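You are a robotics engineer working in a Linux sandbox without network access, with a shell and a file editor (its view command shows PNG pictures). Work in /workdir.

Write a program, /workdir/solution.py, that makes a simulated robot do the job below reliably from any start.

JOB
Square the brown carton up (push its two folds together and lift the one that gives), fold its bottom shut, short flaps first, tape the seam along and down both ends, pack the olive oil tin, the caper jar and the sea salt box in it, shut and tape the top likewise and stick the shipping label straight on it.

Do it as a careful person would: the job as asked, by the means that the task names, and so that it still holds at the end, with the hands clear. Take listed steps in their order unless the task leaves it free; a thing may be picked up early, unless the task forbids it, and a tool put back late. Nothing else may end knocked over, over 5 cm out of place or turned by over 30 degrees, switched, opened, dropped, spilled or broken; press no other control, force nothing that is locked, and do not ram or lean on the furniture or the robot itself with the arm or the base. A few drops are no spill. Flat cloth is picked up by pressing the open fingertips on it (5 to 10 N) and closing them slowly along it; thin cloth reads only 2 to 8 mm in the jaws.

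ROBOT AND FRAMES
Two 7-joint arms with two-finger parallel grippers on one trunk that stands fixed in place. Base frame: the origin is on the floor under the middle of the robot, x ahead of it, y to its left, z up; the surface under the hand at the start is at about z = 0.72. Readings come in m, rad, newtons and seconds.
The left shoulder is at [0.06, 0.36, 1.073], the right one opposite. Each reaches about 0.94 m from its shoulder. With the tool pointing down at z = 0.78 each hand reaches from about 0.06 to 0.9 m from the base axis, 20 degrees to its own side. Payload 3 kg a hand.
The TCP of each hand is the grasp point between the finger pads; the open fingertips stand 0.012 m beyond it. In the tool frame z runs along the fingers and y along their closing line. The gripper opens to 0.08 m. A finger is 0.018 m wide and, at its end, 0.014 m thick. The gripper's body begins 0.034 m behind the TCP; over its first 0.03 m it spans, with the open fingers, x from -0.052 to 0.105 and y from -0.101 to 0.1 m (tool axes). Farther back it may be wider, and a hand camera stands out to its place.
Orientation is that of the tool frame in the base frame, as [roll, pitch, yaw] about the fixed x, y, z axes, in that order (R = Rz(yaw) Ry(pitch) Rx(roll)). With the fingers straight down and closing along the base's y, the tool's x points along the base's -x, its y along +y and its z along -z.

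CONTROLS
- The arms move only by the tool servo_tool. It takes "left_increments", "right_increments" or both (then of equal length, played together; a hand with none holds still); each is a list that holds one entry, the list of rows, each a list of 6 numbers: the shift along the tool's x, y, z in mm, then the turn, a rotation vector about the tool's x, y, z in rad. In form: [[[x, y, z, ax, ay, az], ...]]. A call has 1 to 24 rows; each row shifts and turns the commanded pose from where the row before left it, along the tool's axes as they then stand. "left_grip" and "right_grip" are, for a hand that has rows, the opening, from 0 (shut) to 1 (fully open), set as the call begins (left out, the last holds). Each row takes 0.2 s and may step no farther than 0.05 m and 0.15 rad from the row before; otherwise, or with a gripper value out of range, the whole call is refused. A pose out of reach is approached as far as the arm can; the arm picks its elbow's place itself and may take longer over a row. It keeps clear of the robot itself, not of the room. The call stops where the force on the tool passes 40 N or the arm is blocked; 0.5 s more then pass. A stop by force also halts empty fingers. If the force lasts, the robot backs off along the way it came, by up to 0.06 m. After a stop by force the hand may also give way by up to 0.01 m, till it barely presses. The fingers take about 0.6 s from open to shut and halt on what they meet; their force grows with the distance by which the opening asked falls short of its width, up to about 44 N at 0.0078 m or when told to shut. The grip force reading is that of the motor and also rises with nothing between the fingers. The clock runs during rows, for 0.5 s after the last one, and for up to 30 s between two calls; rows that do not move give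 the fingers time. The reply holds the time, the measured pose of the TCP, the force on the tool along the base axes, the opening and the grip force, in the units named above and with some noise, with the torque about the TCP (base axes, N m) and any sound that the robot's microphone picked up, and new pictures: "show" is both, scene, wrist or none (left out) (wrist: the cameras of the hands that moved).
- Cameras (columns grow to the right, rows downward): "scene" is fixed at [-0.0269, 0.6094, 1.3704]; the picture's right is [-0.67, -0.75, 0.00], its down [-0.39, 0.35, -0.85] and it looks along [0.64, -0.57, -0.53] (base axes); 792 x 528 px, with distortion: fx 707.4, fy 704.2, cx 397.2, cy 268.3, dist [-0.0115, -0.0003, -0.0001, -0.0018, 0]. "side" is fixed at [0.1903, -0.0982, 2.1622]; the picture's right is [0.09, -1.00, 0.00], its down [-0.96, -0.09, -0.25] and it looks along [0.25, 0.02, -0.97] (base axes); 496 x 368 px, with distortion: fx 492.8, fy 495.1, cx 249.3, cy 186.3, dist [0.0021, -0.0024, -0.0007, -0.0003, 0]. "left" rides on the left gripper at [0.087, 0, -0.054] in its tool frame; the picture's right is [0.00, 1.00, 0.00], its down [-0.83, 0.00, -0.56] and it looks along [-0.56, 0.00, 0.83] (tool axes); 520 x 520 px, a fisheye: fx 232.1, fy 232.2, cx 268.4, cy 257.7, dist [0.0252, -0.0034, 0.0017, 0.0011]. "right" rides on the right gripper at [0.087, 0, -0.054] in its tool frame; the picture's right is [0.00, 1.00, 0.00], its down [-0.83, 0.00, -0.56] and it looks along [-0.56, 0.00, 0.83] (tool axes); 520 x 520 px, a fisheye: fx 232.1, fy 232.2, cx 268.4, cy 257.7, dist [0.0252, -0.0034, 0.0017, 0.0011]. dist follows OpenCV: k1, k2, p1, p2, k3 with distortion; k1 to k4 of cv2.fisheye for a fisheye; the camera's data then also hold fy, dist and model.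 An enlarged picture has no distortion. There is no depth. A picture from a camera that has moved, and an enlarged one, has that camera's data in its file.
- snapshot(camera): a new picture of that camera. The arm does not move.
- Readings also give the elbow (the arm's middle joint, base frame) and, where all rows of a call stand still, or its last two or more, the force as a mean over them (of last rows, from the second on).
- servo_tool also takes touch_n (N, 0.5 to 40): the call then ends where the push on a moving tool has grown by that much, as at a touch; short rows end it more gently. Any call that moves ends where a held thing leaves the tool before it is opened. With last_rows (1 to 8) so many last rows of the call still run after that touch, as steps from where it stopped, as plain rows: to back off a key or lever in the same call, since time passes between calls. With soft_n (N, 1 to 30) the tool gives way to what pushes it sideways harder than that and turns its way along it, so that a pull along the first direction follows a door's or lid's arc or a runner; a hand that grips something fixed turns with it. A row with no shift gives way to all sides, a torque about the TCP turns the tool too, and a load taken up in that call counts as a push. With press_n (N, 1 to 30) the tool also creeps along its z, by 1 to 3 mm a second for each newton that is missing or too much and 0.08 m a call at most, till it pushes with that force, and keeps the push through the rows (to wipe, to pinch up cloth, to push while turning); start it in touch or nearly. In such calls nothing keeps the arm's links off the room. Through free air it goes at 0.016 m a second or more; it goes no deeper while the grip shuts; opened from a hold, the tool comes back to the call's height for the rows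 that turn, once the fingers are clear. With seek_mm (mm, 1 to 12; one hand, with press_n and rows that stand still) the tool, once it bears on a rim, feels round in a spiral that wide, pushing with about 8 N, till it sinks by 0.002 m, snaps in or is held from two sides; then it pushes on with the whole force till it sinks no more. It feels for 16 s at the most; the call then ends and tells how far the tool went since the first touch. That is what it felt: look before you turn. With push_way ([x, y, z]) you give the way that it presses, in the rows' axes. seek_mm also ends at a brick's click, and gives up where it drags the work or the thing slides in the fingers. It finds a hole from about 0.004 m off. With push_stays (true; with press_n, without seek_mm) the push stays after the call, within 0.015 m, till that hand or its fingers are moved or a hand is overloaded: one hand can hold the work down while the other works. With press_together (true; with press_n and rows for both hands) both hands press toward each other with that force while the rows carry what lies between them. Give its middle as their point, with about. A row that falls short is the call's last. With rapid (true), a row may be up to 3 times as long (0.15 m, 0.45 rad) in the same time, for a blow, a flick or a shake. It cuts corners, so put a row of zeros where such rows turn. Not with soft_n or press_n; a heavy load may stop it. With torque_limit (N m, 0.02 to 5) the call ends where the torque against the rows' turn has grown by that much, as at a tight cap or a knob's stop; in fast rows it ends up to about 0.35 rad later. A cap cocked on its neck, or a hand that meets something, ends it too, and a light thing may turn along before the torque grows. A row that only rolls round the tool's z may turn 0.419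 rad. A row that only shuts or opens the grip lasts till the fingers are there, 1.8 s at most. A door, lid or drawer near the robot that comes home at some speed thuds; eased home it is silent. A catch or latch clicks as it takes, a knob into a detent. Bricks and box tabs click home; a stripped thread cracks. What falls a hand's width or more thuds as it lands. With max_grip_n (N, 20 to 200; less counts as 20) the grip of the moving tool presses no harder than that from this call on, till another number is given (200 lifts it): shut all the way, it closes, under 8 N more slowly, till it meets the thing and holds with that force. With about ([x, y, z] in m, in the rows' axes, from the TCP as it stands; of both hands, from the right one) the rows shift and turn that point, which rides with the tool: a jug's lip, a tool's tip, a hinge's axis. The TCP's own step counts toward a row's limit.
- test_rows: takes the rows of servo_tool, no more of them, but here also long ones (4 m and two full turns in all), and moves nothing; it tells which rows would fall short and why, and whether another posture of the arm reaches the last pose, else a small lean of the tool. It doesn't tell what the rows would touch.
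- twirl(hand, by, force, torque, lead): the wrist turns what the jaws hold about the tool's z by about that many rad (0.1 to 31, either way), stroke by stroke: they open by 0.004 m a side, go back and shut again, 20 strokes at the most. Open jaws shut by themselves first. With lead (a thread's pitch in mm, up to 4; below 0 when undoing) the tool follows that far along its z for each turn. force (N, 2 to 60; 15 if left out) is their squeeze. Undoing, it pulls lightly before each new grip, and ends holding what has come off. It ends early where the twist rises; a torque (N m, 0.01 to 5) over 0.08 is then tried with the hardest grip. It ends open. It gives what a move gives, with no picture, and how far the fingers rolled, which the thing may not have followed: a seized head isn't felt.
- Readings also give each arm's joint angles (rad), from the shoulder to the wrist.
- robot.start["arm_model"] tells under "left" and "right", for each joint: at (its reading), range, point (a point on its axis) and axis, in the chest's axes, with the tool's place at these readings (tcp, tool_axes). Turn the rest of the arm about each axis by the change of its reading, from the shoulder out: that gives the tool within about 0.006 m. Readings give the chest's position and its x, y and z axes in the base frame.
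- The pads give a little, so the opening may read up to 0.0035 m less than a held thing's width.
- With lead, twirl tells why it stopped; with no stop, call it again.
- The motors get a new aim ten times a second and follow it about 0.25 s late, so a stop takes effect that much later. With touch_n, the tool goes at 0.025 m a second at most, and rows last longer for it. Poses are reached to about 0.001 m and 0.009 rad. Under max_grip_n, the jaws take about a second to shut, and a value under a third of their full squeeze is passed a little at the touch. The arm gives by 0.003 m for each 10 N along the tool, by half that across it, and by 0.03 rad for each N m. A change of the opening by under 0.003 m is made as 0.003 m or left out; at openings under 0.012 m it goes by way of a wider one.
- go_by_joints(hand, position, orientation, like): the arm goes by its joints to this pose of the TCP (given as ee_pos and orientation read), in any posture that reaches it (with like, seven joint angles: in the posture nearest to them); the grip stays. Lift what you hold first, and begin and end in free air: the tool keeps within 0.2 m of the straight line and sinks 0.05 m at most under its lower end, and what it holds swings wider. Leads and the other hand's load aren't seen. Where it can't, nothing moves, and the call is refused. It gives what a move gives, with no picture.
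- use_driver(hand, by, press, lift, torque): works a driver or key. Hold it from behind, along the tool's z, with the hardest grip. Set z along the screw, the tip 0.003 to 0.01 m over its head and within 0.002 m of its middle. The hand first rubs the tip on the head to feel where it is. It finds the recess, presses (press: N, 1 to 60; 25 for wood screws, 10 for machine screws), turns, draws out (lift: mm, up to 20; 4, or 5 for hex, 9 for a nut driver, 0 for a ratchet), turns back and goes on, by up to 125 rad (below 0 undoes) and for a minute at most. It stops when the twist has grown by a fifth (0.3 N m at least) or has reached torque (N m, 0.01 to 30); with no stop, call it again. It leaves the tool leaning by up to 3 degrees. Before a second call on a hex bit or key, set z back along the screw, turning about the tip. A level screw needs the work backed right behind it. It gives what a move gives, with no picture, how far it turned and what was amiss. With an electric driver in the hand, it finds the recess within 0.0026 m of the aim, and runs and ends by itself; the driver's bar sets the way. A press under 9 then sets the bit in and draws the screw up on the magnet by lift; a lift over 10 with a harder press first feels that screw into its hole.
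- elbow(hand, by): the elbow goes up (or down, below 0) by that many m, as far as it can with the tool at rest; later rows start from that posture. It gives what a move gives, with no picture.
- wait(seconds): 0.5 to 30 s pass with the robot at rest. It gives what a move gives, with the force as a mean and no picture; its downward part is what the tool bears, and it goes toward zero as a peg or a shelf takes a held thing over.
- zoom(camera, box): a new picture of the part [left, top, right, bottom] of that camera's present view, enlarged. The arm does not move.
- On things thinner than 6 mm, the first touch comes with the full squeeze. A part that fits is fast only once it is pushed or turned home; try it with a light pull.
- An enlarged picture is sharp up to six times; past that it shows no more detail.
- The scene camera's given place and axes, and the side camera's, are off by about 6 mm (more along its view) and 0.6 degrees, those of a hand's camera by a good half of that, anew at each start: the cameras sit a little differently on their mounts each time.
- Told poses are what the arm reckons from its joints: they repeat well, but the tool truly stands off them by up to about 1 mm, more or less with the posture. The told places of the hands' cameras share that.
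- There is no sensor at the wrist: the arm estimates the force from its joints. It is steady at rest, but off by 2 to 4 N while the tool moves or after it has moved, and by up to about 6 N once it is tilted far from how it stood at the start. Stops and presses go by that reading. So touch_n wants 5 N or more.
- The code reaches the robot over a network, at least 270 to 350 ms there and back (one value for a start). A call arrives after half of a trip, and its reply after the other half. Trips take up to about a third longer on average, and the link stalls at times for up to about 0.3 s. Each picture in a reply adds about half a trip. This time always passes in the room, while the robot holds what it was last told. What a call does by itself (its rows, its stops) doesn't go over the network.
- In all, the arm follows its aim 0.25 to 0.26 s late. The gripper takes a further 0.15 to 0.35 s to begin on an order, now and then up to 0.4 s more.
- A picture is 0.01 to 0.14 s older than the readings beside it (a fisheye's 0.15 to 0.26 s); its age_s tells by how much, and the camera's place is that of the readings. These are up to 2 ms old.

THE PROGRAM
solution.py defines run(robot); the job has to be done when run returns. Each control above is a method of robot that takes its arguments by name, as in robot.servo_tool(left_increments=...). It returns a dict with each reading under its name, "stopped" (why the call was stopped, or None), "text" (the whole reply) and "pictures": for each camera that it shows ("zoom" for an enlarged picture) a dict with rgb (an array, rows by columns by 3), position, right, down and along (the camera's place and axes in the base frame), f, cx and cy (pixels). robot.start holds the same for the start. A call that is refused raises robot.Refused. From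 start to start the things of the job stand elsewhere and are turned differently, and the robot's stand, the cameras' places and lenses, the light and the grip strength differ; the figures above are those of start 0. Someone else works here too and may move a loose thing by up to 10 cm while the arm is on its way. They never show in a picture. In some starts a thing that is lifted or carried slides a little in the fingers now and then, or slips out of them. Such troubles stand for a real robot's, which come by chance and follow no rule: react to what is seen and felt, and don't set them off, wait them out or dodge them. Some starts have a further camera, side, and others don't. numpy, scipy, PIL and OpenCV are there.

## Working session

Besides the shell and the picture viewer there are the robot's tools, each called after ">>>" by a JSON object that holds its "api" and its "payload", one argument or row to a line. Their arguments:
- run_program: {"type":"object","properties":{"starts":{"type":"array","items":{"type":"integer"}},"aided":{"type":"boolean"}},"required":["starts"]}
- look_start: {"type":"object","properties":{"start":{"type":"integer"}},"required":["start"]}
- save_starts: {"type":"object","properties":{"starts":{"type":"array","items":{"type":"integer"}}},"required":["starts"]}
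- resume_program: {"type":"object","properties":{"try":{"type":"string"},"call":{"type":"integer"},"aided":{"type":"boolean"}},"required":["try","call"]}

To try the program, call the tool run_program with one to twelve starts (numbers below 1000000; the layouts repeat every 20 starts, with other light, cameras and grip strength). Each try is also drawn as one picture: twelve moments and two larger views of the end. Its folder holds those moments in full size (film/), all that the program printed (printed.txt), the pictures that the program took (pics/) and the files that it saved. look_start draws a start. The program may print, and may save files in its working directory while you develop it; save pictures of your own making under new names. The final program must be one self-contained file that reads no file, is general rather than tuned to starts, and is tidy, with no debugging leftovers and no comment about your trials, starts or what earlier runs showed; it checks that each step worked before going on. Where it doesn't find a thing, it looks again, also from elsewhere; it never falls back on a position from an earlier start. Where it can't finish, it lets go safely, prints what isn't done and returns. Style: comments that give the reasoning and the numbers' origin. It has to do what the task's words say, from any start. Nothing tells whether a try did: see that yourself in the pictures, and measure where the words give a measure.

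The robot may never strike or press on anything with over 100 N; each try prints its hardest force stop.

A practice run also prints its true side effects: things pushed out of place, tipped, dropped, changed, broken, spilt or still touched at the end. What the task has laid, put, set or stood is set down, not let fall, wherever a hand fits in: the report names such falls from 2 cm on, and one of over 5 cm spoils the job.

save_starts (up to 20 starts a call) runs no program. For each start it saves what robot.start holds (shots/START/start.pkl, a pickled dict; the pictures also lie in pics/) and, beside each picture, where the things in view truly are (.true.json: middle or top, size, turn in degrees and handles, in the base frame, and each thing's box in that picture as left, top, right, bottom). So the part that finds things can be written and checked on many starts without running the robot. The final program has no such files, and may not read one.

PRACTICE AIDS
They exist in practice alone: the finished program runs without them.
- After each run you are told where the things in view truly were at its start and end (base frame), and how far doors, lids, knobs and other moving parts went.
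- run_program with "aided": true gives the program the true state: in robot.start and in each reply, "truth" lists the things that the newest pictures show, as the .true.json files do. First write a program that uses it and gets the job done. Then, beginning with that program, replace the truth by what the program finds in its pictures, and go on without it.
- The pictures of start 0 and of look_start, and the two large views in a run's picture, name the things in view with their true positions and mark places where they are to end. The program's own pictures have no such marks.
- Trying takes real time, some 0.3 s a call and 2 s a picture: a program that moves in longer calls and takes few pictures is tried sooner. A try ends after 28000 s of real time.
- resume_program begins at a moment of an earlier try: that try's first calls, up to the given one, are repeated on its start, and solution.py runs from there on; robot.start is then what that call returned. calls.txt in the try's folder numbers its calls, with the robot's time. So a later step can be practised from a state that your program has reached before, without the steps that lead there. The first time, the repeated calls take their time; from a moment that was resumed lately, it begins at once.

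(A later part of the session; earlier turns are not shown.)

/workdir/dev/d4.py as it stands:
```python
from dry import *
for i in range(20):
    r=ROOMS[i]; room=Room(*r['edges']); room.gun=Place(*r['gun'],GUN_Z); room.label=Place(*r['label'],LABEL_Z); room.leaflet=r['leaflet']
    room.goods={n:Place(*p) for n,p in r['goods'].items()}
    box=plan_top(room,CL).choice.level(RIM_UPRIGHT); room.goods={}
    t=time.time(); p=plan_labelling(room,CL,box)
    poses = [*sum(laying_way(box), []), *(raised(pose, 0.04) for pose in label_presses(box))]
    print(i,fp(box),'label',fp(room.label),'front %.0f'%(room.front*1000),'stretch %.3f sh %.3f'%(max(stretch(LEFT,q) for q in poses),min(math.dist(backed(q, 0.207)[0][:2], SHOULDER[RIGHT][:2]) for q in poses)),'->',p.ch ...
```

```bash
cd /workdir/dev; cat src/c_vision.py; cat src/z_debug.py
```

```text
# ---------------------------------------------------------------- pictures

# Colours as hue, its tolerance, and least and greatest saturation in the plane
# (log red/green, log blue/green), with white at the origin. Light and shade
# leave these alone, and the table's blue tells each camera's colour cast.
TABLE_CHROMA = (-0.18, 0.13)
TINTS = {'table': (144, 28, 0.13, 0.38), 'card': (-59, 16, 0.23, 0.66), 'tape': (-59, 16, 0.6, 9),
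         'red': (-5, 16, 0.6, 9), 'brass': (-70, 22, 0.62, 9),
         TIN: (-120, 35, 0.18, 9), JAR: (39, 20, 0.4, 9), SALT: (140, 18, 0.45, 9)}
GOOD_TINTS = {TIN: TIN, JAR: JAR, SALT: (SALT, 'white')}


def ramp(value, middle, width):
    return np.clip(0.5 + (value - middle) / width, 0, 1)


class Eye:
    """What is learned about a hand camera: its colour cast and how it sits on its mount."""

    def __init__(self, rgb):
        seen = rgb[60:300, 100:420].reshape(-1, 3) + 3.0
        chroma = np.log(seen[:, ::2] / seen[:, 1:2])
        middle = vec(*TABLE_CHROMA)
        for radius in (0.2, 0.12, 0.08, 0.08):      # climb to the table's cluster
            near = np.linalg.norm(chroma - middle, axis=1) < radius
            if not near.any():
                raise Trouble('the table is not in view')
            middle = np.median(chroma[near], axis=0)
        self.cast = (middle - TABLE_CHROMA).astype(np.float32)
        self.table_level = float(np.median(seen[near, 1]))
        self.mount = np.zeros(6)                    # shift and turn, in the camera's axes


class View:
    """A fisheye picture with its place in the room."""

    def __init__(self, picture, eye):
        self.picture, self.eye, self.tints = picture, eye, {}
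        self.rgb = cv2.GaussianBlur(picture['rgb'].astype(np.float32), (0, 0), 0.6)
        smooth = cv2.GaussianBlur(self.rgb, (0, 0), 0.7) + 3
        a, b = np.moveaxis(np.log(smooth[..., ::2] / smooth[..., 1:2]) - eye.cast, -1, 0)
        self.hue, self.saturation = np.degrees(np.arctan2(b, a)), np.hypot(a, b)
        self.level = smooth[..., 1] / eye.table_level
        self.settle()

    def settle(self):
        told = np.array([self.picture[key] for key in ('right', 'down', 'along')]).T
        self.position = self.picture['position'] + told @ self.eye.mount[:3]
        self.axes = told @ Rotation.from_rotvec(self.eye.mount[3:]).as_matrix()

    def tint(self, name):
        """From 0 to 1 for each pixel: how well it has this colour, or one of these."""
        if name not in self.tints:
            if isinstance(name, tuple):
                match = np.max([self.tint(one) for one in name], axis=0)
            elif name == 'white':
                match = ramp(-self.saturation, -0.13, 0.06) * ramp(self.level, 1.1, 0.2)
            else:
                hue, spread, least, most = TINTS[name]
                match = (ramp(-abs(wrap(self.hue - hue)), -spread, 8)
                         * ramp(self.saturation, least, 0.06) * ramp(-self.saturation, -most, 0.1))
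            self.tints[name] = match.astype(np.float32)
        return self.tints[name]

    def project(self, points):
        """Pixels of these points, and whether each lies in the free part of the picture."""
        c = self.picture
        x, y, z = np.moveaxis((points - self.position) @ self.axes, -1, 0)
        across = np.hypot(x, y) + 1e-12
        angle = np.arctan2(across, z)
        scale = angle * np.polyval([*c['dist'][::-1], 1], angle ** 2) / across
        u, v = c['f'] * x * scale + c['cx'], c['fy'] * y * scale + c['cy']
        # The image circle ends at 62 degrees; the hand's own fingers begin 15 degrees under the middle.
        return np.stack([u, v], -1).astype(np.float32), (angle < 1.05) & (y * scale < 0.26)

    def sample(self, image, points):
        """The image's values at an array of points, rows by columns by 3."""
        pixels, free = self.project(points)
        return cv2.remap(image, pixels[..., 0], pixels[..., 1], cv2.INTER_LINEAR), free


def first_hit(blocks, origin, rays):
    """How far each ray runs till it meets a block."""
    inverse = np.linalg.inv(blocks[:, 1:])
    start = np.einsum('bi,bij->bj', origin - blocks[:, 0], inverse)
    way = np.einsum('ri,bij->rbj', rays, inverse)
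    way[abs(way) < 1e-9] = 1e-9
    a, b = -start / way, (1 - start) / way
    enter, leave = np.minimum(a, b).max(-1), np.maximum(a, b).min(-1)
    return np.where((enter < leave) & (enter > 0), enter, np.inf).min(1)


class Outline:
    """Points on those edges of a model that a view sees against something behind."""

    def __init__(self, blocks, view, spacing=0.006):
        eye = np.einsum('bi,bij->bj', view.position - blocks[:, 0], np.linalg.inv(blocks[:, 1:]))
        facing = np.stack([eye < 0, eye > 1], -1)
        index, local, way = [], [], []
        for b, k, s, t in itertools.product(range(len(blocks)), range(3), (0, 1), (0, 1)):
            i, j = (k + 1) % 3, (k + 2) % 3
            count = int(np.linalg.norm(blocks[b, k + 1]) / spacing)
            if count and facing[b, i, s] != facing[b, j, t]:
                spots = np.zeros((count, 3))
                spots[:, i], spots[:, j], spots[:, k] = s, t, (np.arange(count) + 0.5) / count
                index += [b] * count
                local += [*spots]
                way += [blocks[b, k + 1]] * count
        self.index, self.local = np.array(index), np.array(local)
        points = self.points(blocks)
        sight = points - view.position
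        distance = np.linalg.norm(sight, axis=1)
        out = unit(np.cross(way, sight))
        middles = blocks[:, 0] + blocks[:, 1:].sum(1) / 2
        out *= np.sign(((points - middles[self.index]) * out).sum(1))[:, None]
        pixel = distance / view.picture['f']
        behind = first_hit(blocks, view.position, unit(sight + out * pixel[:, None] * 1.5)) - distance
        keep = (behind > 0.006) & view.project(points)[1]
        self.index, self.local, self.out = self.index[keep], self.local[keep], out[keep]
        self.pixel, self.bare = pixel[keep], np.isinf(behind[keep])

    def points(self, blocks):
        own = blocks[self.index]
        return own[:, 0] + np.einsum('ni,nij->nj', self.local, own[:, 1:])

    def search(self, blocks, view, tint, reach):
        """For each point, how many pixels farther out the picture has its edge, and how clearly."""
        steps = np.arange(-reach - 3, reach + 3.1, 0.5)
        line = self.points(blocks)[:, None] + (self.out * self.pixel[:, None])[:, None] * steps[:, None]
        colour, own = view.sample(view.rgb, line)[0], view.sample(view.tint(tint), line)[0]
        slope = np.linalg.norm(colour[:, 2:] - colour[:, :-2], axis=-1)
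        before, at, after = slope[:, 4:-6], slope[:, 5:-5], slope[:, 6:-4]
        contrast = at / (colour[:, 6:-6].mean(-1) + 25)
        # The thing's colour has to lie inside the edge and, on the bare outline, not outside it.
        clear = np.clip(contrast / 0.12, 0, 1) ** 2 * own[:, 1:-11] * (1 - 0.8 * self.bare[:, None] * own[:, 11:-1])
        clear *= (at >= before) & (at > after)
        best = np.argmax(clear * np.sqrt(contrast) * np.exp(-(steps[6:-6] / reach) ** 2), axis=1)
        pick = np.arange(len(best)), best
        bend = np.minimum(before[pick] - 2 * at[pick] + after[pick], -1e-6)
        return steps[6:-6][best] + np.clip((before[pick] - after[pick]) / bend / 4, -0.25, 0.25), clear[pick]


def fit(model, guess, spread, views, tint, calibrate=False, reaches=(12, 8, 5, 3, 2, 2)):
    """Pull the model's edges onto those in the pictures; returns its numbers and the share that agree.

    spread is how far each number may be from the guess. With calibrate, the
    mounts of the cameras are fitted too (told to be off by about 3 mm and 0.35 degrees).
    """
    eyes = list(dict.fromkeys(view.eye for view in views)) if calibrate else []
    count = len(guess)
    prior = np.concatenate([guess, np.zeros(6 * len(eyes))])
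    scale = np.concatenate([spread, np.tile([0.003] * 3 + [0.005] * 3, len(eyes))])
    numbers = np.concatenate([guess, *(eye.mount for eye in eyes)]).astype(float)
    agree = 0.0
    for reach in reaches:
        blocks = model(numbers[:count])
        nudged = [model(numbers[:count] + step * 1e-3) for step in np.diag(spread)]
        slopes, misses, weights = [], [], []
        for view in views:
            outline = Outline(blocks, view)
            if not len(outline.index):
                continue
            miss, weight = outline.search(blocks, view, tint, reach)
            points, out = outline.points(blocks), outline.out / outline.pixel[:, None]
            slope = np.zeros((len(points), len(numbers)))
            slope[:, :count] = np.stack([((outline.points(b) - points) * out).sum(1) * 1e3 for b in nudged], 1)
            if calibrate:
                k = count + 6 * eyes.index(view.eye)
                lever = np.cross(points - view.position, out)
                slope[:, k:k + 6] = -np.hstack([out @ view.axes, lever @ view.axes]) * scale[k:k + 6]
            slopes, misses, weights = slopes + [slope], misses + [miss], weights + [weight]
        if not slopes:
            return numbers[:count], 0.0
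        slope, miss, weight = np.vstack(slopes), np.concatenate(misses), np.concatenate(weights)
        step = np.zeros(len(numbers))
        for tolerance in (reach, reach / 2, reach / 3, reach / 3):
            # Neighbouring points err together, so each counts for a quarter.
            robust = weight / (1 + ((miss - slope @ step) / tolerance) ** 2) ** 2 / 4
            step = np.linalg.solve(slope.T @ (slope * robust[:, None]) + np.eye(len(step)),
                                   slope.T @ (miss * robust) + (prior - numbers) / scale)
        numbers += step * scale
        agree = float(np.mean((abs(miss - slope @ step) < 1.3) & (weight > 0.2)))
        for k, eye in enumerate(eyes):
            eye.mount = numbers[count + 6 * k:count + 6 * k + 6].copy()
        for view in views:
            view.settle()
    return numbers[:count], agree


# The room from above, in squares of 2 mm: all that the arms can reach on the table.
GRID = 0.002
PLAN_X, PLAN_Y = np.arange(0.1, 1.15, GRID), np.arange(-0.85, 0.55, GRID)


def from_above(view, tint, z):
    """Where on the level z the view shows that colour, rows along x and columns along y."""
    points = np.stack([*np.meshgrid(PLAN_X, PLAN_Y, indexing='ij'), np.full((len(PLAN_X), len(PLAN_Y)), z)], -1)
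    match, free = view.sample(view.tint(tint), points)
    return ((match > 0.5) & free).astype(np.uint8)


def patches(view, tint, z, close=0.008, narrow=0.006, least=0.0004):
    """The patches of a colour on the level z, as their outlines' points; gaps are closed and narrow parts left out."""
    mask = from_above(view, tint, z)
    for operation, width in ((cv2.MORPH_CLOSE, close), (cv2.MORPH_OPEN, narrow)):
        mask = cv2.morphologyEx(mask, operation, np.ones((round(width / GRID) | 1,) * 2))
    outlines = cv2.findContours(mask, cv2.RETR_EXTERNAL, cv2.CHAIN_APPROX_NONE)[0]
    return [np.column_stack([PLAN_X[o[:, 0, 1]], PLAN_Y[o[:, 0, 0]]]).astype(np.float32)
            for o in outlines if cv2.contourArea(o) * GRID ** 2 > least]


def rectangle(points):
    """x, y, the yaw of the longer side, length and width of the least rectangle round the points."""
    (x, y), (a, b), yaw = cv2.minAreaRect(points * 1000)
    return x / 1000, y / 1000, wrap(yaw if a > b else yaw + 90, period=180), max(a, b) / 1000, min(a, b) / 1000


def best_fit(tries, views, tint, spread, least):
    """Of several (model, guess) pairs the fit that agrees best, as (numbers, model), or None."""
    results = [(*fit(model, guess, spread, views, tint), model) for model, guess in tries]
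    numbers, agree, model = max(results, key=lambda result: result[1], default=(None, 0, None))
    return (numbers, model) if agree > least else None


def find_table(views):
    """The x of the table's front edge and the y of its left and right edges."""
    blue = np.max([from_above(view, 'table', TABLE) for view in views], axis=0)
    blue = cv2.morphologyEx(blue, cv2.MORPH_OPEN, np.ones((3, 3)))
    count, labels, stats, _ = cv2.connectedComponentsWithStats(blue)
    if count < 2:
        raise Trouble('the table is not in view')
    blue = labels == 1 + np.argmax(stats[1:, cv2.CC_STAT_AREA])
    columns = blue[:, blue.any(0)]
    front = float(np.percentile(PLAN_X[columns.argmax(0)], 25))
    rows = blue[(PLAN_X > front + 0.02) & (PLAN_X < front + 0.4)]
    rows = rows[rows.any(1)]
    return (front, float(np.percentile(PLAN_Y[::-1][rows[:, ::-1].argmax(1)], 75)),
            float(np.percentile(PLAN_Y[rows.argmax(1)], 25)))


def find_flat_carton(views, on_table):
    tries = []
    for view in views:
        for patch in patches(view, 'card', TABLE + 0.008, narrow=0.06, least=0.03):
            patch = patch[[on_table(*point) for point in patch]]        # the floor is much like card
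            if len(patch) > 100:
                x, y, yaw, length, width = rectangle(patch)
                middle = Place(x, y, wrap(yaw + 90, period=180)).shifted(0, HALF_W)
                tries.append((lying_carton, vec(*middle.numbers, 2)))
    found = best_fit(tries, views, 'card', (0.02, 0.02, 5, 0.1), 0.6)
    return found and Place(*found[0][:3])


def find_gun(views, on_table):
    """The gun shows two red patches: the round hub and the long handle."""
    tries = []
    for view in views:
        shapes = [rectangle(patch) for patch in patches(view, 'red', GUN_Z + 0.02)]
        for hub, handle in itertools.permutations([s for s in shapes if on_table(*s[:2])], 2):
            way = vec(*hub[:2]) - handle[:2]
            if hub[4] > 0.06 and handle[3] > 0.09 and abs(np.linalg.norm(way) - np.linalg.norm(GUN_ROLL)) < 0.025:
                yaw = math.degrees(math.atan2(way[1], way[0]) - math.atan2(GUN_ROLL[1], GUN_ROLL[0]))
                tries.append((gun_model, Place(*hub[:2], yaw).shifted(*-GUN_ROLL[:2]).numbers))
    found = best_fit(tries, views, 'red', (0.01, 0.01, 5), 0.5)
    return found and Place(*found[0], GUN_Z)


def find_label(views, where, z=LABEL_Z):
    tries = []
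    for view in views:
        for patch in patches(view, 'white', z, close=0.012, least=0.004):
            x, y, yaw, length, width = rectangle(patch)
            if where(x, y) and abs(length - LABEL_L) < 0.02 and abs(width - LABEL_W) < 0.02:
                tries.append((label_model(z), vec(x, y, yaw)))
    found = best_fit(tries, views, 'white', (0.01, 0.01, 5), 0.5)
    return found and Place(*found[0], z)


def find_good(name, views, on_table):
    size = GOODS[name]
    tries = []
    for view in views:
        for patch in patches(view, name, TABLE + size[2] - 0.004, close=0.016, least=0.001):
            x, y, yaw, length, width = rectangle(patch)
            if on_table(x, y):
                # The salt box's blue leaves out a white band along one side.
                sides = (-0.008, 0.008) if name == SALT else (0,)
                tries += [(good_model(name, size), Place(x, y, yaw).shifted(0, side).numbers) for side in sides]
    found = best_fit(tries, views, GOOD_TINTS[name], (0.01, 0.01, 10), 0.35)
    return found and Place(*found[0])


def spout_ahead(tin, views):
    """The tin's place turned so that its x points to the brass spout, if a view shows that."""
    ends = np.array([[tin.at(s * x, y, 0.024) for x in np.arange(0.063, 0.075, 0.001) for y in np.linspace(-0.006, 0.006, 5)]
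                     for s in (1, -1)])
    ahead, behind = sum(view.sample(view.tint('brass'), ends)[0].mean(1) for view in views)
    return tin.shifted(0, 0, 180 * (behind > ahead + 0.03))


def refit(model, place, tint, first, close):
    """The place from the view that found it and a close one; None if by the close one it is not there any more."""
    numbers, agree = fit(model, place.numbers, (0.005, 0.005, 4), [close], tint)
    if agree < 0.2 or Place(*numbers).apart(place) > 0.012:
        return None
    return Place(*fit(model, numbers, (0.005, 0.005, 4), [first, close], tint, reaches=(5, 3, 2, 2))[0], place.origin[2])


def likeliest(model, shape, near, views):
    """Where within 0.18 m of a place the carton of this shape lies best inside its colour, for three ranges of yaw."""
    cloud = dots(model(vec(0, 0, 0, *shape)), 0.02)
    cloud = cloud[::len(cloud) // 200]
    shifts = np.array([(x, y, 0) for x, y in around(near, 0.18, 0.015)])
    for yaws in near.yaw + np.arange(-90, 91, 9).reshape(3, -1):
        scores = {}
        for yaw in yaws:
            points = shifts[:, None] + cloud @ rot(Z, yaw).T
            score = sum(np.where(free, match, 0.5).mean(1) for match, free in
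                        (view.sample(view.tint(('card', 'tape')), points) for view in views))
            scores[score.max()] = vec(*shifts[score.argmax(), :2], yaw, *shape)
        yield scores[max(scores)]


def bare_share(blocks, views):
    """The share of the points 6 mm inside the carton's expected outline that show no card; a few prove nothing."""
    bare = []
    for view in views:
        outline = Outline(blocks, view)
        points = (outline.points(blocks) - outline.out * 0.006)[outline.bare]
        points = points[np.isfinite(first_hit(blocks, view.position, unit(points - view.position)))]
        if len(points):
            match, free = view.sample(view.tint(('card', 'tape')), points[None])
            bare += list(match[free] < 0.3)
    return sum(bare) / (len(bare) + 10)


def lies_in(name, box, views):
    """Whether 3 square cm of a good's colour show through the carton's opening."""
    ticks = np.stack(np.meshgrid(np.arange(-HALF_L, HALF_L, GRID), np.arange(-HALF_W, HALF_W, GRID), 0), -1)[:, :, 0]
    return any((view.sample(view.tint(name), box.spread(ticks))[0] > 0.5).sum() * GRID ** 2 > 0.0003 for view in views)


def tape_cover(box, views):
    """The share of the seam that is taped, and how far the tape runs down the far and the near end.

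    The first view sees the far end and the second the near one. Tape is twice
    as saturated as the card beside it, except where it glares.
    """
    def taped(view, line):
        across = np.array([[box.at(x, y, z) for y in (-0.012, 0, 0.012, -0.045, 0.045)] for x, z in line])
        saturation = view.sample(view.saturation.astype(np.float32), across)[0]
        return saturation[:, :3].mean(1) > 1.3 * saturation[:, 3:].mean(1)

    seam = [(x, BOARD) for x in np.linspace(-0.1, 0.1, 41)]
    depths = np.arange(0.006, 0.07, 0.002)
    legs = [taped(view, [(s * END, -depth) for depth in depths]) for view, s in zip(views, (1, -1))]
    return (np.max([taped(view, seam) for view in views], axis=0).mean(),
            *(BOARD + depths[np.argmin([*leg[:-1], False])] for leg in legs))


def find_leaflet(view, room):
    """The x of the foot of the leaflet that leans at the back of the table, and the y of its two ends."""
    white = from_above(view, 'white', TABLE)
    white[:, (PLAN_Y > room.left - 0.02) | (PLAN_Y < room.right - 0.02)] = 0
    white[PLAN_X < room.front + 0.2] = 0
    white = cv2.morphologyEx(white, cv2.MORPH_CLOSE, np.ones((3, 3)))
    # Only the leaflet is white over 0.16 m across; the label is narrower.
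    white = cv2.morphologyEx(white, cv2.MORPH_OPEN, np.ones((1, int(0.16 / GRID))))
    columns = white.any(0)
    if columns.sum() * GRID < 0.2:
        return None
    y, x = PLAN_Y[columns], PLAN_X[white[:, columns].argmax(0)]
    foot = x < np.percentile(x, 30) + 0.03
    # It is 0.42 m wide; the feeder may hide its left end.
    return float(np.percentile(x[foot], 5)), float(max(y[foot].max(), y[foot].min() + 0.42)), float(y[foot].min())


# ================================================================ DEV ONLY
import sys, json, pickle, base64, traceback, time, zlib
np.set_printoptions(precision=1, suppress=True, linewidth=200)
class D: log=None; n=0; truth={}; first={}; pics=0; last=[]; t0=0
def print(*a):
    if D.log is None: D.log=open('log.txt','w')
    D.log.write(' '.join(str(x) for x in a)+'\n'); D.log.flush()
def fm(v,k=0): return '('+','.join(f'{x:.{k}f}' for x in v)+')'
def fp(p): return 'None' if p is None else ('(%.0f,%.0f,%.1f)'%(p.origin[0]*1000,p.origin[1]*1000,p.yaw) if isinstance(p,Place) else str(p))
def enc(o):
    if isinstance(o,(Place,Eye,Room)): return {'__c':type(o).__name__,**{k:enc(v) for k,v in vars(o).items()}}
    if isinstance(o,dict): return {k:enc(v) for k,v in o.items()}
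    if type(o) in (list,tuple): return type(o)(enc(v) for v in o)
    if isinstance(o,np.ndarray) and o.size>3000: return o.astype(np.float16)
    return o
def dec(o):
    if isinstance(o,dict) and '__c' in o:
        x=object.__new__(globals()[o['__c']]); vars(x).update({k:dec(v) for k,v in o.items() if k!='__c'}); return x
    if isinstance(o,dict): return {k:dec(v) for k,v in o.items()}
    if type(o) in (list,tuple): return type(o)(dec(v) for v in o)
    if isinstance(o,np.ndarray) and o.dtype==np.float16: return o.astype(float)
    return o
_call=Arms.call
def call(self,control,**kw):
    D.n+=1
    try: r=_call(self,control,**kw)
    except Trouble as t: D.n-=1; print('  REFUSED',str(t)[:200]); raise
    for t in r.get('truth',[]) or []: D.truth[t['name']]=t
    ex=[l for l in r['text'].split('\n') if l and not l.startswith(('clock','left_','right_','chest','camera','picture')) and 'joints allow' not in l and 'every row' not in l]
    if control in('snapshot','zoom'): ex=[l for l in ex if l.startswith('heard')]
    ex=[l for l in ex if set(l[6:].replace(',',' ').split())!={'rip'}]
    if ex: print(f'  #{D.n}',control[:5],' | '.join(ex)[:260])
    if 'left_ee_pos' in r:
        with open('q.txt','a') as f:
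            f.write(f"{D.n} {r['clock']:.0f} {control[:5]} "+' '.join(f"{h[0].upper()}{fm(np.array(r[h+'_ee_pos'])*1000)} F{fm(r[h+'_contact_force'])} o{r[h+'_opening']*1000:.1f} q{fm(r[h+'_joint angles'],2)}" for h in HANDS)+'\n')
        for h in HANDS:
            if np.linalg.norm(r[h+'_contact_force'])>26: print(f'  #{D.n} FORCE',h,fm(r[h+'_contact_force']))
    return r
Arms.call=call
_view=Job.view
def view(self,hand):
    old=D.truth; D.truth={}
    v=_view(self,hand); name=f'v{D.n:03d}{hand[0]}'; v.name=name; v.truth=D.truth; D.truth={**old,**D.truth}
    cv2.imwrite(name+'.png',v.picture['rgb'][...,::-1])
    json.dump({**{k:np.asarray(x).tolist() for k,x in v.picture.items() if k!='rgb'},'hand':hand,'mount':v.eye.mount.tolist(),'cast':v.eye.cast.tolist(),'level':v.eye.table_level,'truth':v.truth},open(name+'.json','w'))
    for n,t in v.truth.items():
        if n in (*GOODS,'red tape gun','brown carton') and 'centre' in t:
            if n in D.first and math.dist(D.first[n],t['centre'])>0.006 and n!='brown carton': print(f'  #{D.n} moved {n} {fm(np.array(D.first[n])*1000)}->{fm(np.array(t["centre"])*1000)} yaw{t["yaw"]} tilt{t["tilt"]}')
            D.first[n]=t['centre']
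    return v
Job.view=view
def carton_error(blocks,yaw,T,lying):
    walls=blocks[::3]; mid=walls[:,0]+walls[:,1:].sum(1)/2; es=[]
    for n in ('brown carton','brown carton back wall','brown carton left wall','brown carton right wall'):
        if n in T:
            d=mid-T[n]['centre']; es.append(d[np.argmin(np.linalg.norm(d,axis=1))])
    s='e'+fm(np.mean(es,0)*1000,1)+'max%.1f'%(np.linalg.norm(es,axis=1).max()*1000) if es else ''
    if 'brown carton' in T: s+=' dyaw%.1f'%wrap(yaw-T['brown carton']['yaw'],period=90)
    return s+' '+' '.join(''.join(w[0] if w!='back' else 'k' for w in k.split()[2:])+f"={T[k]['now']:.0f}" for k in sorted(T) if 'now' in T[k] and 'carton' in k and abs(T[k]['now'])>2.5 and 'back wall' not in k and 'right wall' not in k)
_locate=Job.locate
def locate(self,posture,guess,views):
    numbers,agree=_locate(self,posture,guess,views); T={k:t for v in views for k,t in v.truth.items()}
    with open('fits.txt','a') as f: f.write(json.dumps([[k for k,p in POSTURES.items() if p is posture][0],list(guess),[v.name for v in views],list(numbers),agree])+'\n')
    print(f'  #{D.n} see {fp(Place(*numbers[:3]))} d{fm((numbers-guess)[:2]*1000)} {fm(numbers[3:])} a{agree:.2f}',carton_error(posture.model(numbers),numbers[2],T,False))
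    return numbers,agree
Job.locate=locate
def thing_error(p,n):
    t=D.truth.get(n)
    if not p or not t or 'centre' not in t: return ''
    off={'red tape gun':('handles',7,0),'shipping label':('centre',0,90)}.get(n,('centre',0,0)); c=t[off[0]]; c=c[0] if off[0]=='handles' else c
    e=Place(c[0],c[1],t['yaw']+off[2]).local(p.origin)*1000
    return 'e(%.1f,%.1f,%.1f)'%(e[0]-off[1]+5.5*(n==TIN),e[1],0 if n==JAR else wrap(p.yaw-t['yaw']-off[2],period=360 if n in(TIN,'red tape gun') else 180))
def logged(name,thing=None):
    f=globals()[name]
    def g(*a,**k):
        t=time.process_time(); r=f(*a,**k); t=time.process_time()-t
        if isinstance(r,Plan): print(f'  {name} {fp(r.choice)} {r.blocking or ""} {t:.1f}s')
        else: n=thing or a[0]; print(f'  {name} {n[-3:]} {fp(r)}',thing_error(r,n))
        return r
    g.__name__=name; globals()[name]=g
for _n in [n for n in globals() if n.startswith('plan_')]+['find_good']: logged(_n)
_refit=refit
def refit(model,place,tint,a,b):
    ag=fit(model,place.numbers,(0.005,0.005,4),[b],tint); r=_refit(model,place,tint,a,b); n='red tape gun' if tint=='red' else tint if isinstance(tint,str) else SALT; print('  refit',b.name,fp(r),thing_error(r,n),'a%.2f d%.1f'%(ag[1],Place(*ag[0]).apart(place)*1000)); return r
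logged('find_gun','red tape gun'); logged('find_label','shipping label')
_cover=tape_cover
def tape_cover(box,views):
    r=_cover(box,views); print('  tape',fm(r,3),views[0].name); return r
_bare=bare_share
_check=Job.check_carton
def check_carton(self,*hands):
    global fit
    f=fit
    def g(model,guess,spread,views,*a,**k):
        n,agree=f(model,guess,spread,views,*a,**k); print('  hover',views[0].name,fm((n-guess)[:2]*1000,1),'%.1f a%.2f b%.2f'%(n[2]-guess[2],agree,_bare(model(guess),views))); return n,agree
    fit=g
    try: _check(self,*hands)
    finally: fit=f
Job.check_carton=check_carton
_lot=Job.label_on_top
def label_on_top(self):
    l=_lot(self); t=D.truth.get('shipping label',{})
    print('  label',l and (fm(self.box.local(l.origin)[:2]*1000,1),round(wrap(l.yaw-self.box.yaw,period=180),1)),t and 'true '+fm(self.box.local(t['centre'])*1000,1)+' %.0f tilt %s'%(wrap(t['yaw']+90-self.box.yaw,period=180),t['tilt'])); return l
Job.label_on_top=label_on_top
def gun_state(job,tag):
    t=[t for t in job.arms.call('snapshot',camera='scene').get('truth',[]) or [] if t['name']=='red tape gun']
    if t and 'handles' in t[0]:
        p,R=job.arms.pose(RIGHT); A=R@GUN_GRASP[1].T; o=p-A@GUN_GRASP[0]; r=job.arms.reading
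        print('  gun',tag,'handle',fm(A.T@(t[0]['handles'][0]-o)*1000-(7,0,0),1),'centre',fm(A.T@(t[0]['centre']-o)*1000,1),'ff%.0f o%.1f'%(r['right_finger_force'],r['right_opening']*1000))
_roll=Job.roll_tape
def roll_tape(self):
    gun_state(self,'lifted')
    try: _roll(self)
    finally: gun_state(self,'after')
Job.roll_tape=roll_tape
_do=Job.let_go
def let_go(self):
    D.pics+=1; print(f'  TROUBLE{D.pics} #{D.n}',''.join(f'{f.name}:{f.lineno} ' for f in traceback.extract_tb(sys.exc_info()[2])[1:]))
    for c in ('scene',*HANDS):
        r=self.arms.call('snapshot',camera=c); cv2.imwrite(f'y{D.pics}_{c}.png',r['pictures'][c]['rgb'][...,::-1])
    _do(self)
Job.let_go=let_go
def run(robot):
    job=Job(robot); first=0
    if 'RESUME' in globals():
        S=pickle.loads(zlib.decompress(base64.b64decode(RESUME))); first=S['k']; D.n+=S['n']; vars(job).update(dec(S['job'])); job.arms.aim=S['aim']
        if 9<=first<=11: job.see_carton()
    try:
        for k,(name,step) in enumerate(job.steps()):
            if k<first: continue
            if k>=globals().get('LAST',99): break
            pickle.dump(dict(k=k,n=D.n,aim=job.arms.aim,job=enc({a:v for a,v in vars(job).items() if a not in('arms','clouds','last_views')})),open(f'state{k}.pkl','wb'))
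            print(f"[{k}] {name} #{D.n} t{job.arms.reading['clock']:.0f}")
            job.do(name,step)
            if k==0:
                print('  cal',carton_error(job.carton_blocks(),job.box.yaw,D.truth,True),[fm(e.mount*1000,1) for e in job.eyes.values()],fp(job.box))
        print('DONE',f"t{job.arms.reading['clock']:.0f}")
    except Exception as e:
        print('FAILED',f'#{D.n}',repr(e)[:300]); print(''.join(f'{f.name}:{f.lineno} ' for f in traceback.extract_tb(e.__traceback__)))
        for c in ('scene',*HANDS): cv2.imwrite(f'z_{c}.png',robot.snapshot(camera=c)['pictures'][c]['rgb'][...,::-1])
```

```bash
cd /workdir/dev; cat dry.py; cat p5.py; time python d4.py
```

```text
"""kinematic dry run of the real Job code: python dry.py seed layouts..."""
import os
os.environ['OPENBLAS_NUM_THREADS']=os.environ['OMP_NUM_THREADS']='1'
import sys,glob,pickle,time,traceback
import aik, kin
from kin import ARM
exec(''.join(open(f).read() for f in sorted(glob.glob('/workdir/dev/src/[a-f]_*.py'))))
from multiprocessing import Pool
ROOMS=pickle.load(open('/workdir/dev/rooms.pkl','rb')); CL=Clouds(); Clouds=lambda:CL
def fp(p): return '(%.0f,%.0f,%.0f)'%(p.origin[0]*1000,p.origin[1]*1000,p.yaw)
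def nr(h,pose,q0):
    q,E,m=aik.sols(h,*pose,300); return q[((q-q0)**2).sum(1).argmin()] if len(q) else None
def step(a,p,R,q):
    for k in range(4):
        p0,R0,P,W=a.fk(q); M=R@R0.T; e=np.r_[p-p0,0.15*np.array((M[2,1]-M[1,2],M[0,2]-M[2,0],M[1,0]-M[0,1]))]
        if np.abs(e).max()<3e-4: break
        J=np.r_[np.cross(W,p0-P).T,0.3*W.T]
        for _ in range(2):
            d=J.T@np.linalg.solve(J@J.T+1e-4*np.eye(6),e); d*=min(1,0.3/(np.abs(d).max()+1e-9))
            hit=(q+d<a.lim[:,0])|(q+d>a.lim[:,1])
            if not hit.any(): break
            J[:,hit]=0
        q=np.clip(q+d,a.lim[:,0],a.lim[:,1])
    return q,np.linalg.norm(e)
class Fake:
    class Refused(Exception): pass
    def __init__(s):
        s.q={h:ARM[h].at.copy() for h in HANDS}; s.cmd={h:ARM[h].fk(s.q[h])[:2] for h in HANDS}; s.open={h:OPEN for h in HANDS}; s.start=dict(arm_model=kin.S['arm_model']); s.notes={}; s.stage=0; s.watch=None
    def reply(s,text='heard: rip snap'):
        r={'text':text,'stopped':None,'chest position':(0,0,1.073)}
        for h in HANDS:
            p,R=s.cmd[h]; r.update({h+'_ee_pos':p,h+'_orientation':Rotation.from_matrix(R).as_euler('xyz'),h+'_opening':s.open[h],h+'_contact_force':np.zeros(3),h+'_finger_force':30,h+'_joint angles':s.q[h]})
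        return r
    def wait(s,**k): return s.reply()
    def where(s):
        f=[x for x in traceback.extract_stack() if x.filename=='<string>' and x.name in vars(Job)]; return f'{s.stage}:{f[-1].name}:{f[-1].lineno}' if f else '?'
    def note(s,kind,v,extra):
        k=(s.where(),kind)
        if k not in s.notes or v<s.notes[k][0]: s.notes[k]=(v,extra)
    def play(s,k,real):
        q=dict(s.q); cmd=dict(s.cmd); hs=[h for h in HANDS if h+'_increments' in k]; worst=0
        for i in range(len(k[hs[0]+'_increments'][0])):
            for h in hs:
                row=np.array(k[h+'_increments'][0][i]); p0,R0=cmd[h]; n=int(max(np.linalg.norm(row[:3])/15,np.linalg.norm(row[3:])/0.06))+1
                for j in range(1,n+1):
                    cmd[h]=p0+R0@row[:3]/1000*j/n,R0@Rotation.from_rotvec(row[3:]*j/n).as_matrix(); q[h],e=step(ARM[h],*cmd[h],q[h])
                worst=max(worst,e)
                if real:
                    m=ARM[h].margin(q[h])
                    if e>0.003: s.note(h[0]+' SHORT',-e*1000,'j%d %s'%(m.argmin()+1,q[h].round(1)))
                    elif m.min()<0.06: s.note(h[0]+' limit',m.min()*100,'j%d %s'%(m.argmin()+1,q[h].round(1)))
                    if i%3==0:
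                        g=aik.selfgap(h,q[h])
                        if g[0]<0.015: s.note(h[0]+' self',g[0]*1000,g[1])
            if real and i%3==0:
                g=aik.gap(q[LEFT],q[RIGHT])
                if g[0]<0.012 and not set(g[1].split('/'))<={'hand','cam'}: s.note('gap',g[0]*1000,g[1])
        if real: s.q,s.cmd=q,cmd
        if real and s.watch and s.watch(s.where()): print(s.where(),*[f'{h[0]} {(cmd[h][0]*1000).round()} {q[h].round(2)}' for h in hs])
        return worst
    def servo_tool(s,**k):
        s.play(k,True)
        for h in HANDS:
            if h+'_grip' in k: s.open[h]=k[h+'_grip']*OPEN or (0.022 if h==RIGHT else 0.001)
        return s.reply()
    def test_rows(s,**k): return s.reply('fall short' if s.play(k,False)>0.003 else '')
    def go_by_joints(s,hand,position,orientation,like):
        pose=np.array(position),Rotation.from_euler('xyz',orientation).as_matrix(); q=nr(hand,pose,np.array(like))
        if q is None: s.note('REFUSED',0,str(pose[0].round(2))); raise s.Refused('no')
        q0=s.q[hand]; s.q[hand],s.cmd[hand]=q,pose
        g=min(aik.gap(*[{**s.q,hand:q0+(q-q0)*t}[h] for h in HANDS]) for t in (.25,.5,.75,1))
        if g[0]<0.012: s.note('jgap',g[0]*1000,g[1])
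        return s.reply()
lies_in=lambda *a:False; refit=lambda model,place,*a:place; spout_ahead=lambda p,v:p; tape_cover=lambda *a:(1,.06,.06)
class Dry(Job):
    def view(s,h): return None
    def check_carton(s,*h): pass
    def check_flap(s): pass
    def check_held(s,n): pass
    def see_carton(s,hands=HANDS,views=None):
        corners=dots(s.carton_blocks(),1)
        if not views: s.views_round(vec(*corners.mean(0)[:2],np.clip(corners[:,2].max(),TABLE+0.05,RIM_UPENDED)),hands)
        n=s.rng.normal(size=3)*s.noise*(1 if s.arms.robot.stage in(2,4,6,7) or s.shape[0]>50 else 0.3*(s.posture!='lying'))
        s.box=Place(*(s.box.numbers+n*(.006,.006,2)),s.box.origin[2])
    def seek(s,what,find,hand,near,wide=False):
        p={'tape gun':s.room.gun,'label':s.room.label}.get(what) or s.room.goods[what]
        return Job.seek(s,what,lambda v:p,hand,near,wide)
    def label_on_top(s):
        s.see_carton(); return s.box if s.labelled else None
    def lay_label(s): Job.lay_label(s); s.labelled=True
    def survey(s):
        r=ROOMS[s.i]; s.room=room=Room(*r['edges']); room.gun=Place(*r['gun'],GUN_Z); room.label=Place(*r['label'],LABEL_Z); room.leaflet=r['leaflet']
        room.goods={n:Place(*p) for n,p in r['goods'].items()}; s.expect('lying',Place(*r['flat']),[2]); s.see_carton()
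        bottom,top=plan_bottom(room,CL),plan_top(room,CL); s.station,s.packing_place=bottom.choice,top.choice
        plans=bottom,top,plan_short_flaps(room,CL,s.station),plan_clamping(room,CL,s.station); s.wanted=np.vstack([p.points for p in plans if p.choice])
def one(a,watch=None,last=99):
    i,seed=a; robot=Fake(); robot.watch=watch; j=Dry(robot); j.i=i; j.rng=np.random.default_rng(seed*100+i); j.noise=float(seed>0); j.labelled=False; end=''
    for k,(name,st) in enumerate(j.steps()[:last]):
        robot.stage=k
        try: st()
        except Trouble as t: end=f'   FAIL {k} {t}'; break
    return i,seed,robot.notes,end,fp(j.station)+fp(j.packing_place)
if __name__=='__main__':
    np.set_printoptions(linewidth=200,suppress=True)
    seeds=eval(sys.argv[1]); ks=[int(x) for x in sys.argv[2:]] or range(20); by={}
    with Pool(2) as p:
        for i,seed,notes,end,st in p.imap(one,[(i,s) for s in seeds for i in ks]):
            if end: print(i,seed,st,end)
            for (w,kind),(v,x) in notes.items(): by.setdefault((w,kind),[]).append((v,i,seed,x))
    for (w,kind),l in sorted(by.items(),key=lambda x:int(x[0][0].split(':')[0])):
        l.sort(); print(w,kind,' '.join(f'{i}/{s}:{v:.0f}' for v,i,s,x in l[:7]),f'n={len(l)}',l[0][3])
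exec(open("p4.py").read().split("\nif __name__")[0])
class Dry(Job):
    def __init__(s,i): s.clouds=CL; s.room,flat=room_of(i); s.expect('lying',flat,[2]); s.log=f'{i:2d} '
    def cleared(s,planner,*a):
        room=s.room; room.stuck=set()
        while True:
            plan=planner(room,*a)
            if plan.choice is None: raise Trouble(planner.__name__)
            for n in plan.blocking:
                if not s.set_aside(n,plan.points): room.stuck.add(n); s.log+=f'[stuck {n[-3:]}]'; break
            else:
                g=min((v,k) for k,v in room.gaps(plan.points,room.solids()).items() if not(planner is plan_pick and k==a[0])) if plan.points is not None else (1,'')
                s.log+=planner.__name__[5:8]+(fp(plan.choice) if planner in(plan_squaring,plan_labelling,plan_pick) else '')+(f'<{g[1][-4:]}{g[0]*1000:.0f}>' if g[0]<0.01 else '')+' '
                return plan.choice
    def set_aside(s,n,needed):
        grip=plan_pick(s.room,n,s.carton_solid(),False).choice
        spot=grip and plan_parking(s.room,n,grip,s.carton_solid(),needed,s.wanted,s.top).choice
        if spot: s.log+=f'[{n[-3:]}>{fp(spot)}]'; s.room.goods[n]=spot
        return spot
    def run(s):
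        room=s.room; b=plan_bottom(room,CL); s.station=b.choice
        t=plan_top(room,CL); s.top=t.choice; s.wanted=np.vstack([b.points,t.points,plan_short_flaps(room,CL,s.station).points,plan_clamping(room,CL,s.station).points])
        g=s.cleared(plan_squaring,CL,s.box)
        if g.apart(s.box)>.001 or abs(g.yaw-s.box.yaw)>1: s.cleared(plan_sliding,s.box,g)
        s.expect('lying',g.shifted(0,-SQUARE_DRIFT),[59])
        s.expect('upended',s.cleared(plan_short_flaps,CL,s.station),[0]*5)
        s.expect('upended',s.cleared(plan_bottom,CL),[0,90,90,90,90])
        s.expect('upended',s.cleared(plan_clamping,CL,s.box),[0,90,90,90,90])
        s.expect('on end',s.cleared(plan_on_end,CL,s.box),[0]*4)
        s.top=s.cleared(plan_top,CL)
        for n in GOODS:
            if crowding(room,n,room.goods[n],s.top)>8 and not s.set_aside(n,sweep(CL.top,s.top)()): s.log+='(later '+n[-3:]+')'
        s.expect('upright',s.top,[0,0,-77,0,-77]); s.carton_solid=lambda:open_carton(s.top)
        for n in GOODS:
            if plan_pick(room,n,s.carton_solid(),True).choice is None:
                if not s.set_aside(n,dots(s.carton_blocks())): raise Trouble('no pick '+n)
            s.cleared(plan_pick,n,s.carton_solid(),True); del room.goods[n]
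        s.cleared(plan_labelling,CL,s.box)
if __name__=='__main__':
  for i in map(int,sys.argv[1:]):
    d=Dry(i); t=time.time()
    try: d.run()
    except Trouble as e: d.log+='FAIL '+str(e)
    print(d.log,'%.0fs'%(time.time()-t),flush=True)
0 (460,-133,42) label (782,56,1) front 350 stretch 0.562 sh 0.254 -> (460,-133,42) 0.0 0.084 0.1s
1 (445,-193,43) label (708,-47,13) front 344 stretch 0.617 sh 0.219 -> (497,-290,28) 2.0 0.042 0.6s
2 (482,-177,38) label (742,72,3) front 390 stretch 0.593 sh 0.254 -> (482,-177,38) 0.0 0.084 0.1s
3 (449,-203,42) label (726,-119,-8) front 344 stretch 0.624 sh 0.219 -> (466,-281,12) 2.2 0.042 0.6s
4 (437,-133,46) label (702,75,21) front 294 stretch 0.568 sh 0.235 -> (516,-210,46) 1.6 0.044 0.6s
5 (454,-189,42) label (741,-47,-0) front 344 stretch 0.611 sh 0.227 -> (486,-251,27) 1.6 0.063 0.6s
6 (452,-138,43) label (713,-36,-20) front 350 stretch 0.568 sh 0.244 -> (452,-138,43) 0.0 0.074 0.1s
7 (493,-284,31) label (712,-50,-23) front 302 stretch 0.672 sh 0.240 -> (493,-284,31) 0.0 0.038 0.1s
8 (420,-144,48) label (654,-9,-18) front 244 stretch 0.583 sh 0.217 -> (420,-144,48) 0.0 0.047 0.0s
9 (483,-285,32) label (695,-146,-0) front 300 stretch 0.676 sh 0.232 -> (484,-295,2) 2.4 0.027 0.6s
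10 (395,-107,52) label (605,-17,5) front 244 stretch 0.557 sh 0.215 -> (407,-196,8) 2.9 0.052 0.6s
11 (493,-284,31) label (714,-53,-11) front 296 stretch 0.672 sh 0.240 -> (493,-284,31) 0.0 0.038 0.1s
12 (464,-185,40) label (610,17,-7) front 250 stretch 0.605 sh 0.236 -> (464,-185,40) 0.0 0.066 0.1s
13 (437,-133,46) label (700,-35,12) front 340 stretch 0.568 sh 0.235 -> (472,-259,16) 2.7 0.052 0.6s
14 (499,-222,34) label (672,-10,13) front 250 stretch 0.626 sh 0.255 -> (502,-231,19) 0.7 0.080 0.6s
15 (491,-199,36) label (755,-163,20) front 404 stretch 0.609 sh 0.255 -> (529,38,-9) 4.7 0.208 0.6s
16 (475,-298,33) label (665,-85,-20) front 300 stretch 0.687 sh 0.225 -> (475,-298,33) 0.0 0.023 0.0s
17 (474,-287,34) label (745,-69,5) front 302 stretch 0.680 sh 0.224 -> (474,-287,34) 0.0 0.030 0.0s
18 (483,-239,35) label (647,-32,-5) front 248 stretch 0.642 sh 0.238 -> (483,-239,35) 0.0 0.068 0.0s
19 (487,-188,37) label (762,-113,-17) front 398 stretch 0.601 sh 0.255 -> (520,-271,22) 1.7 0.041 0.6s
real	0m30.299s
user	0m29.792s
sys	0m0.073s
```

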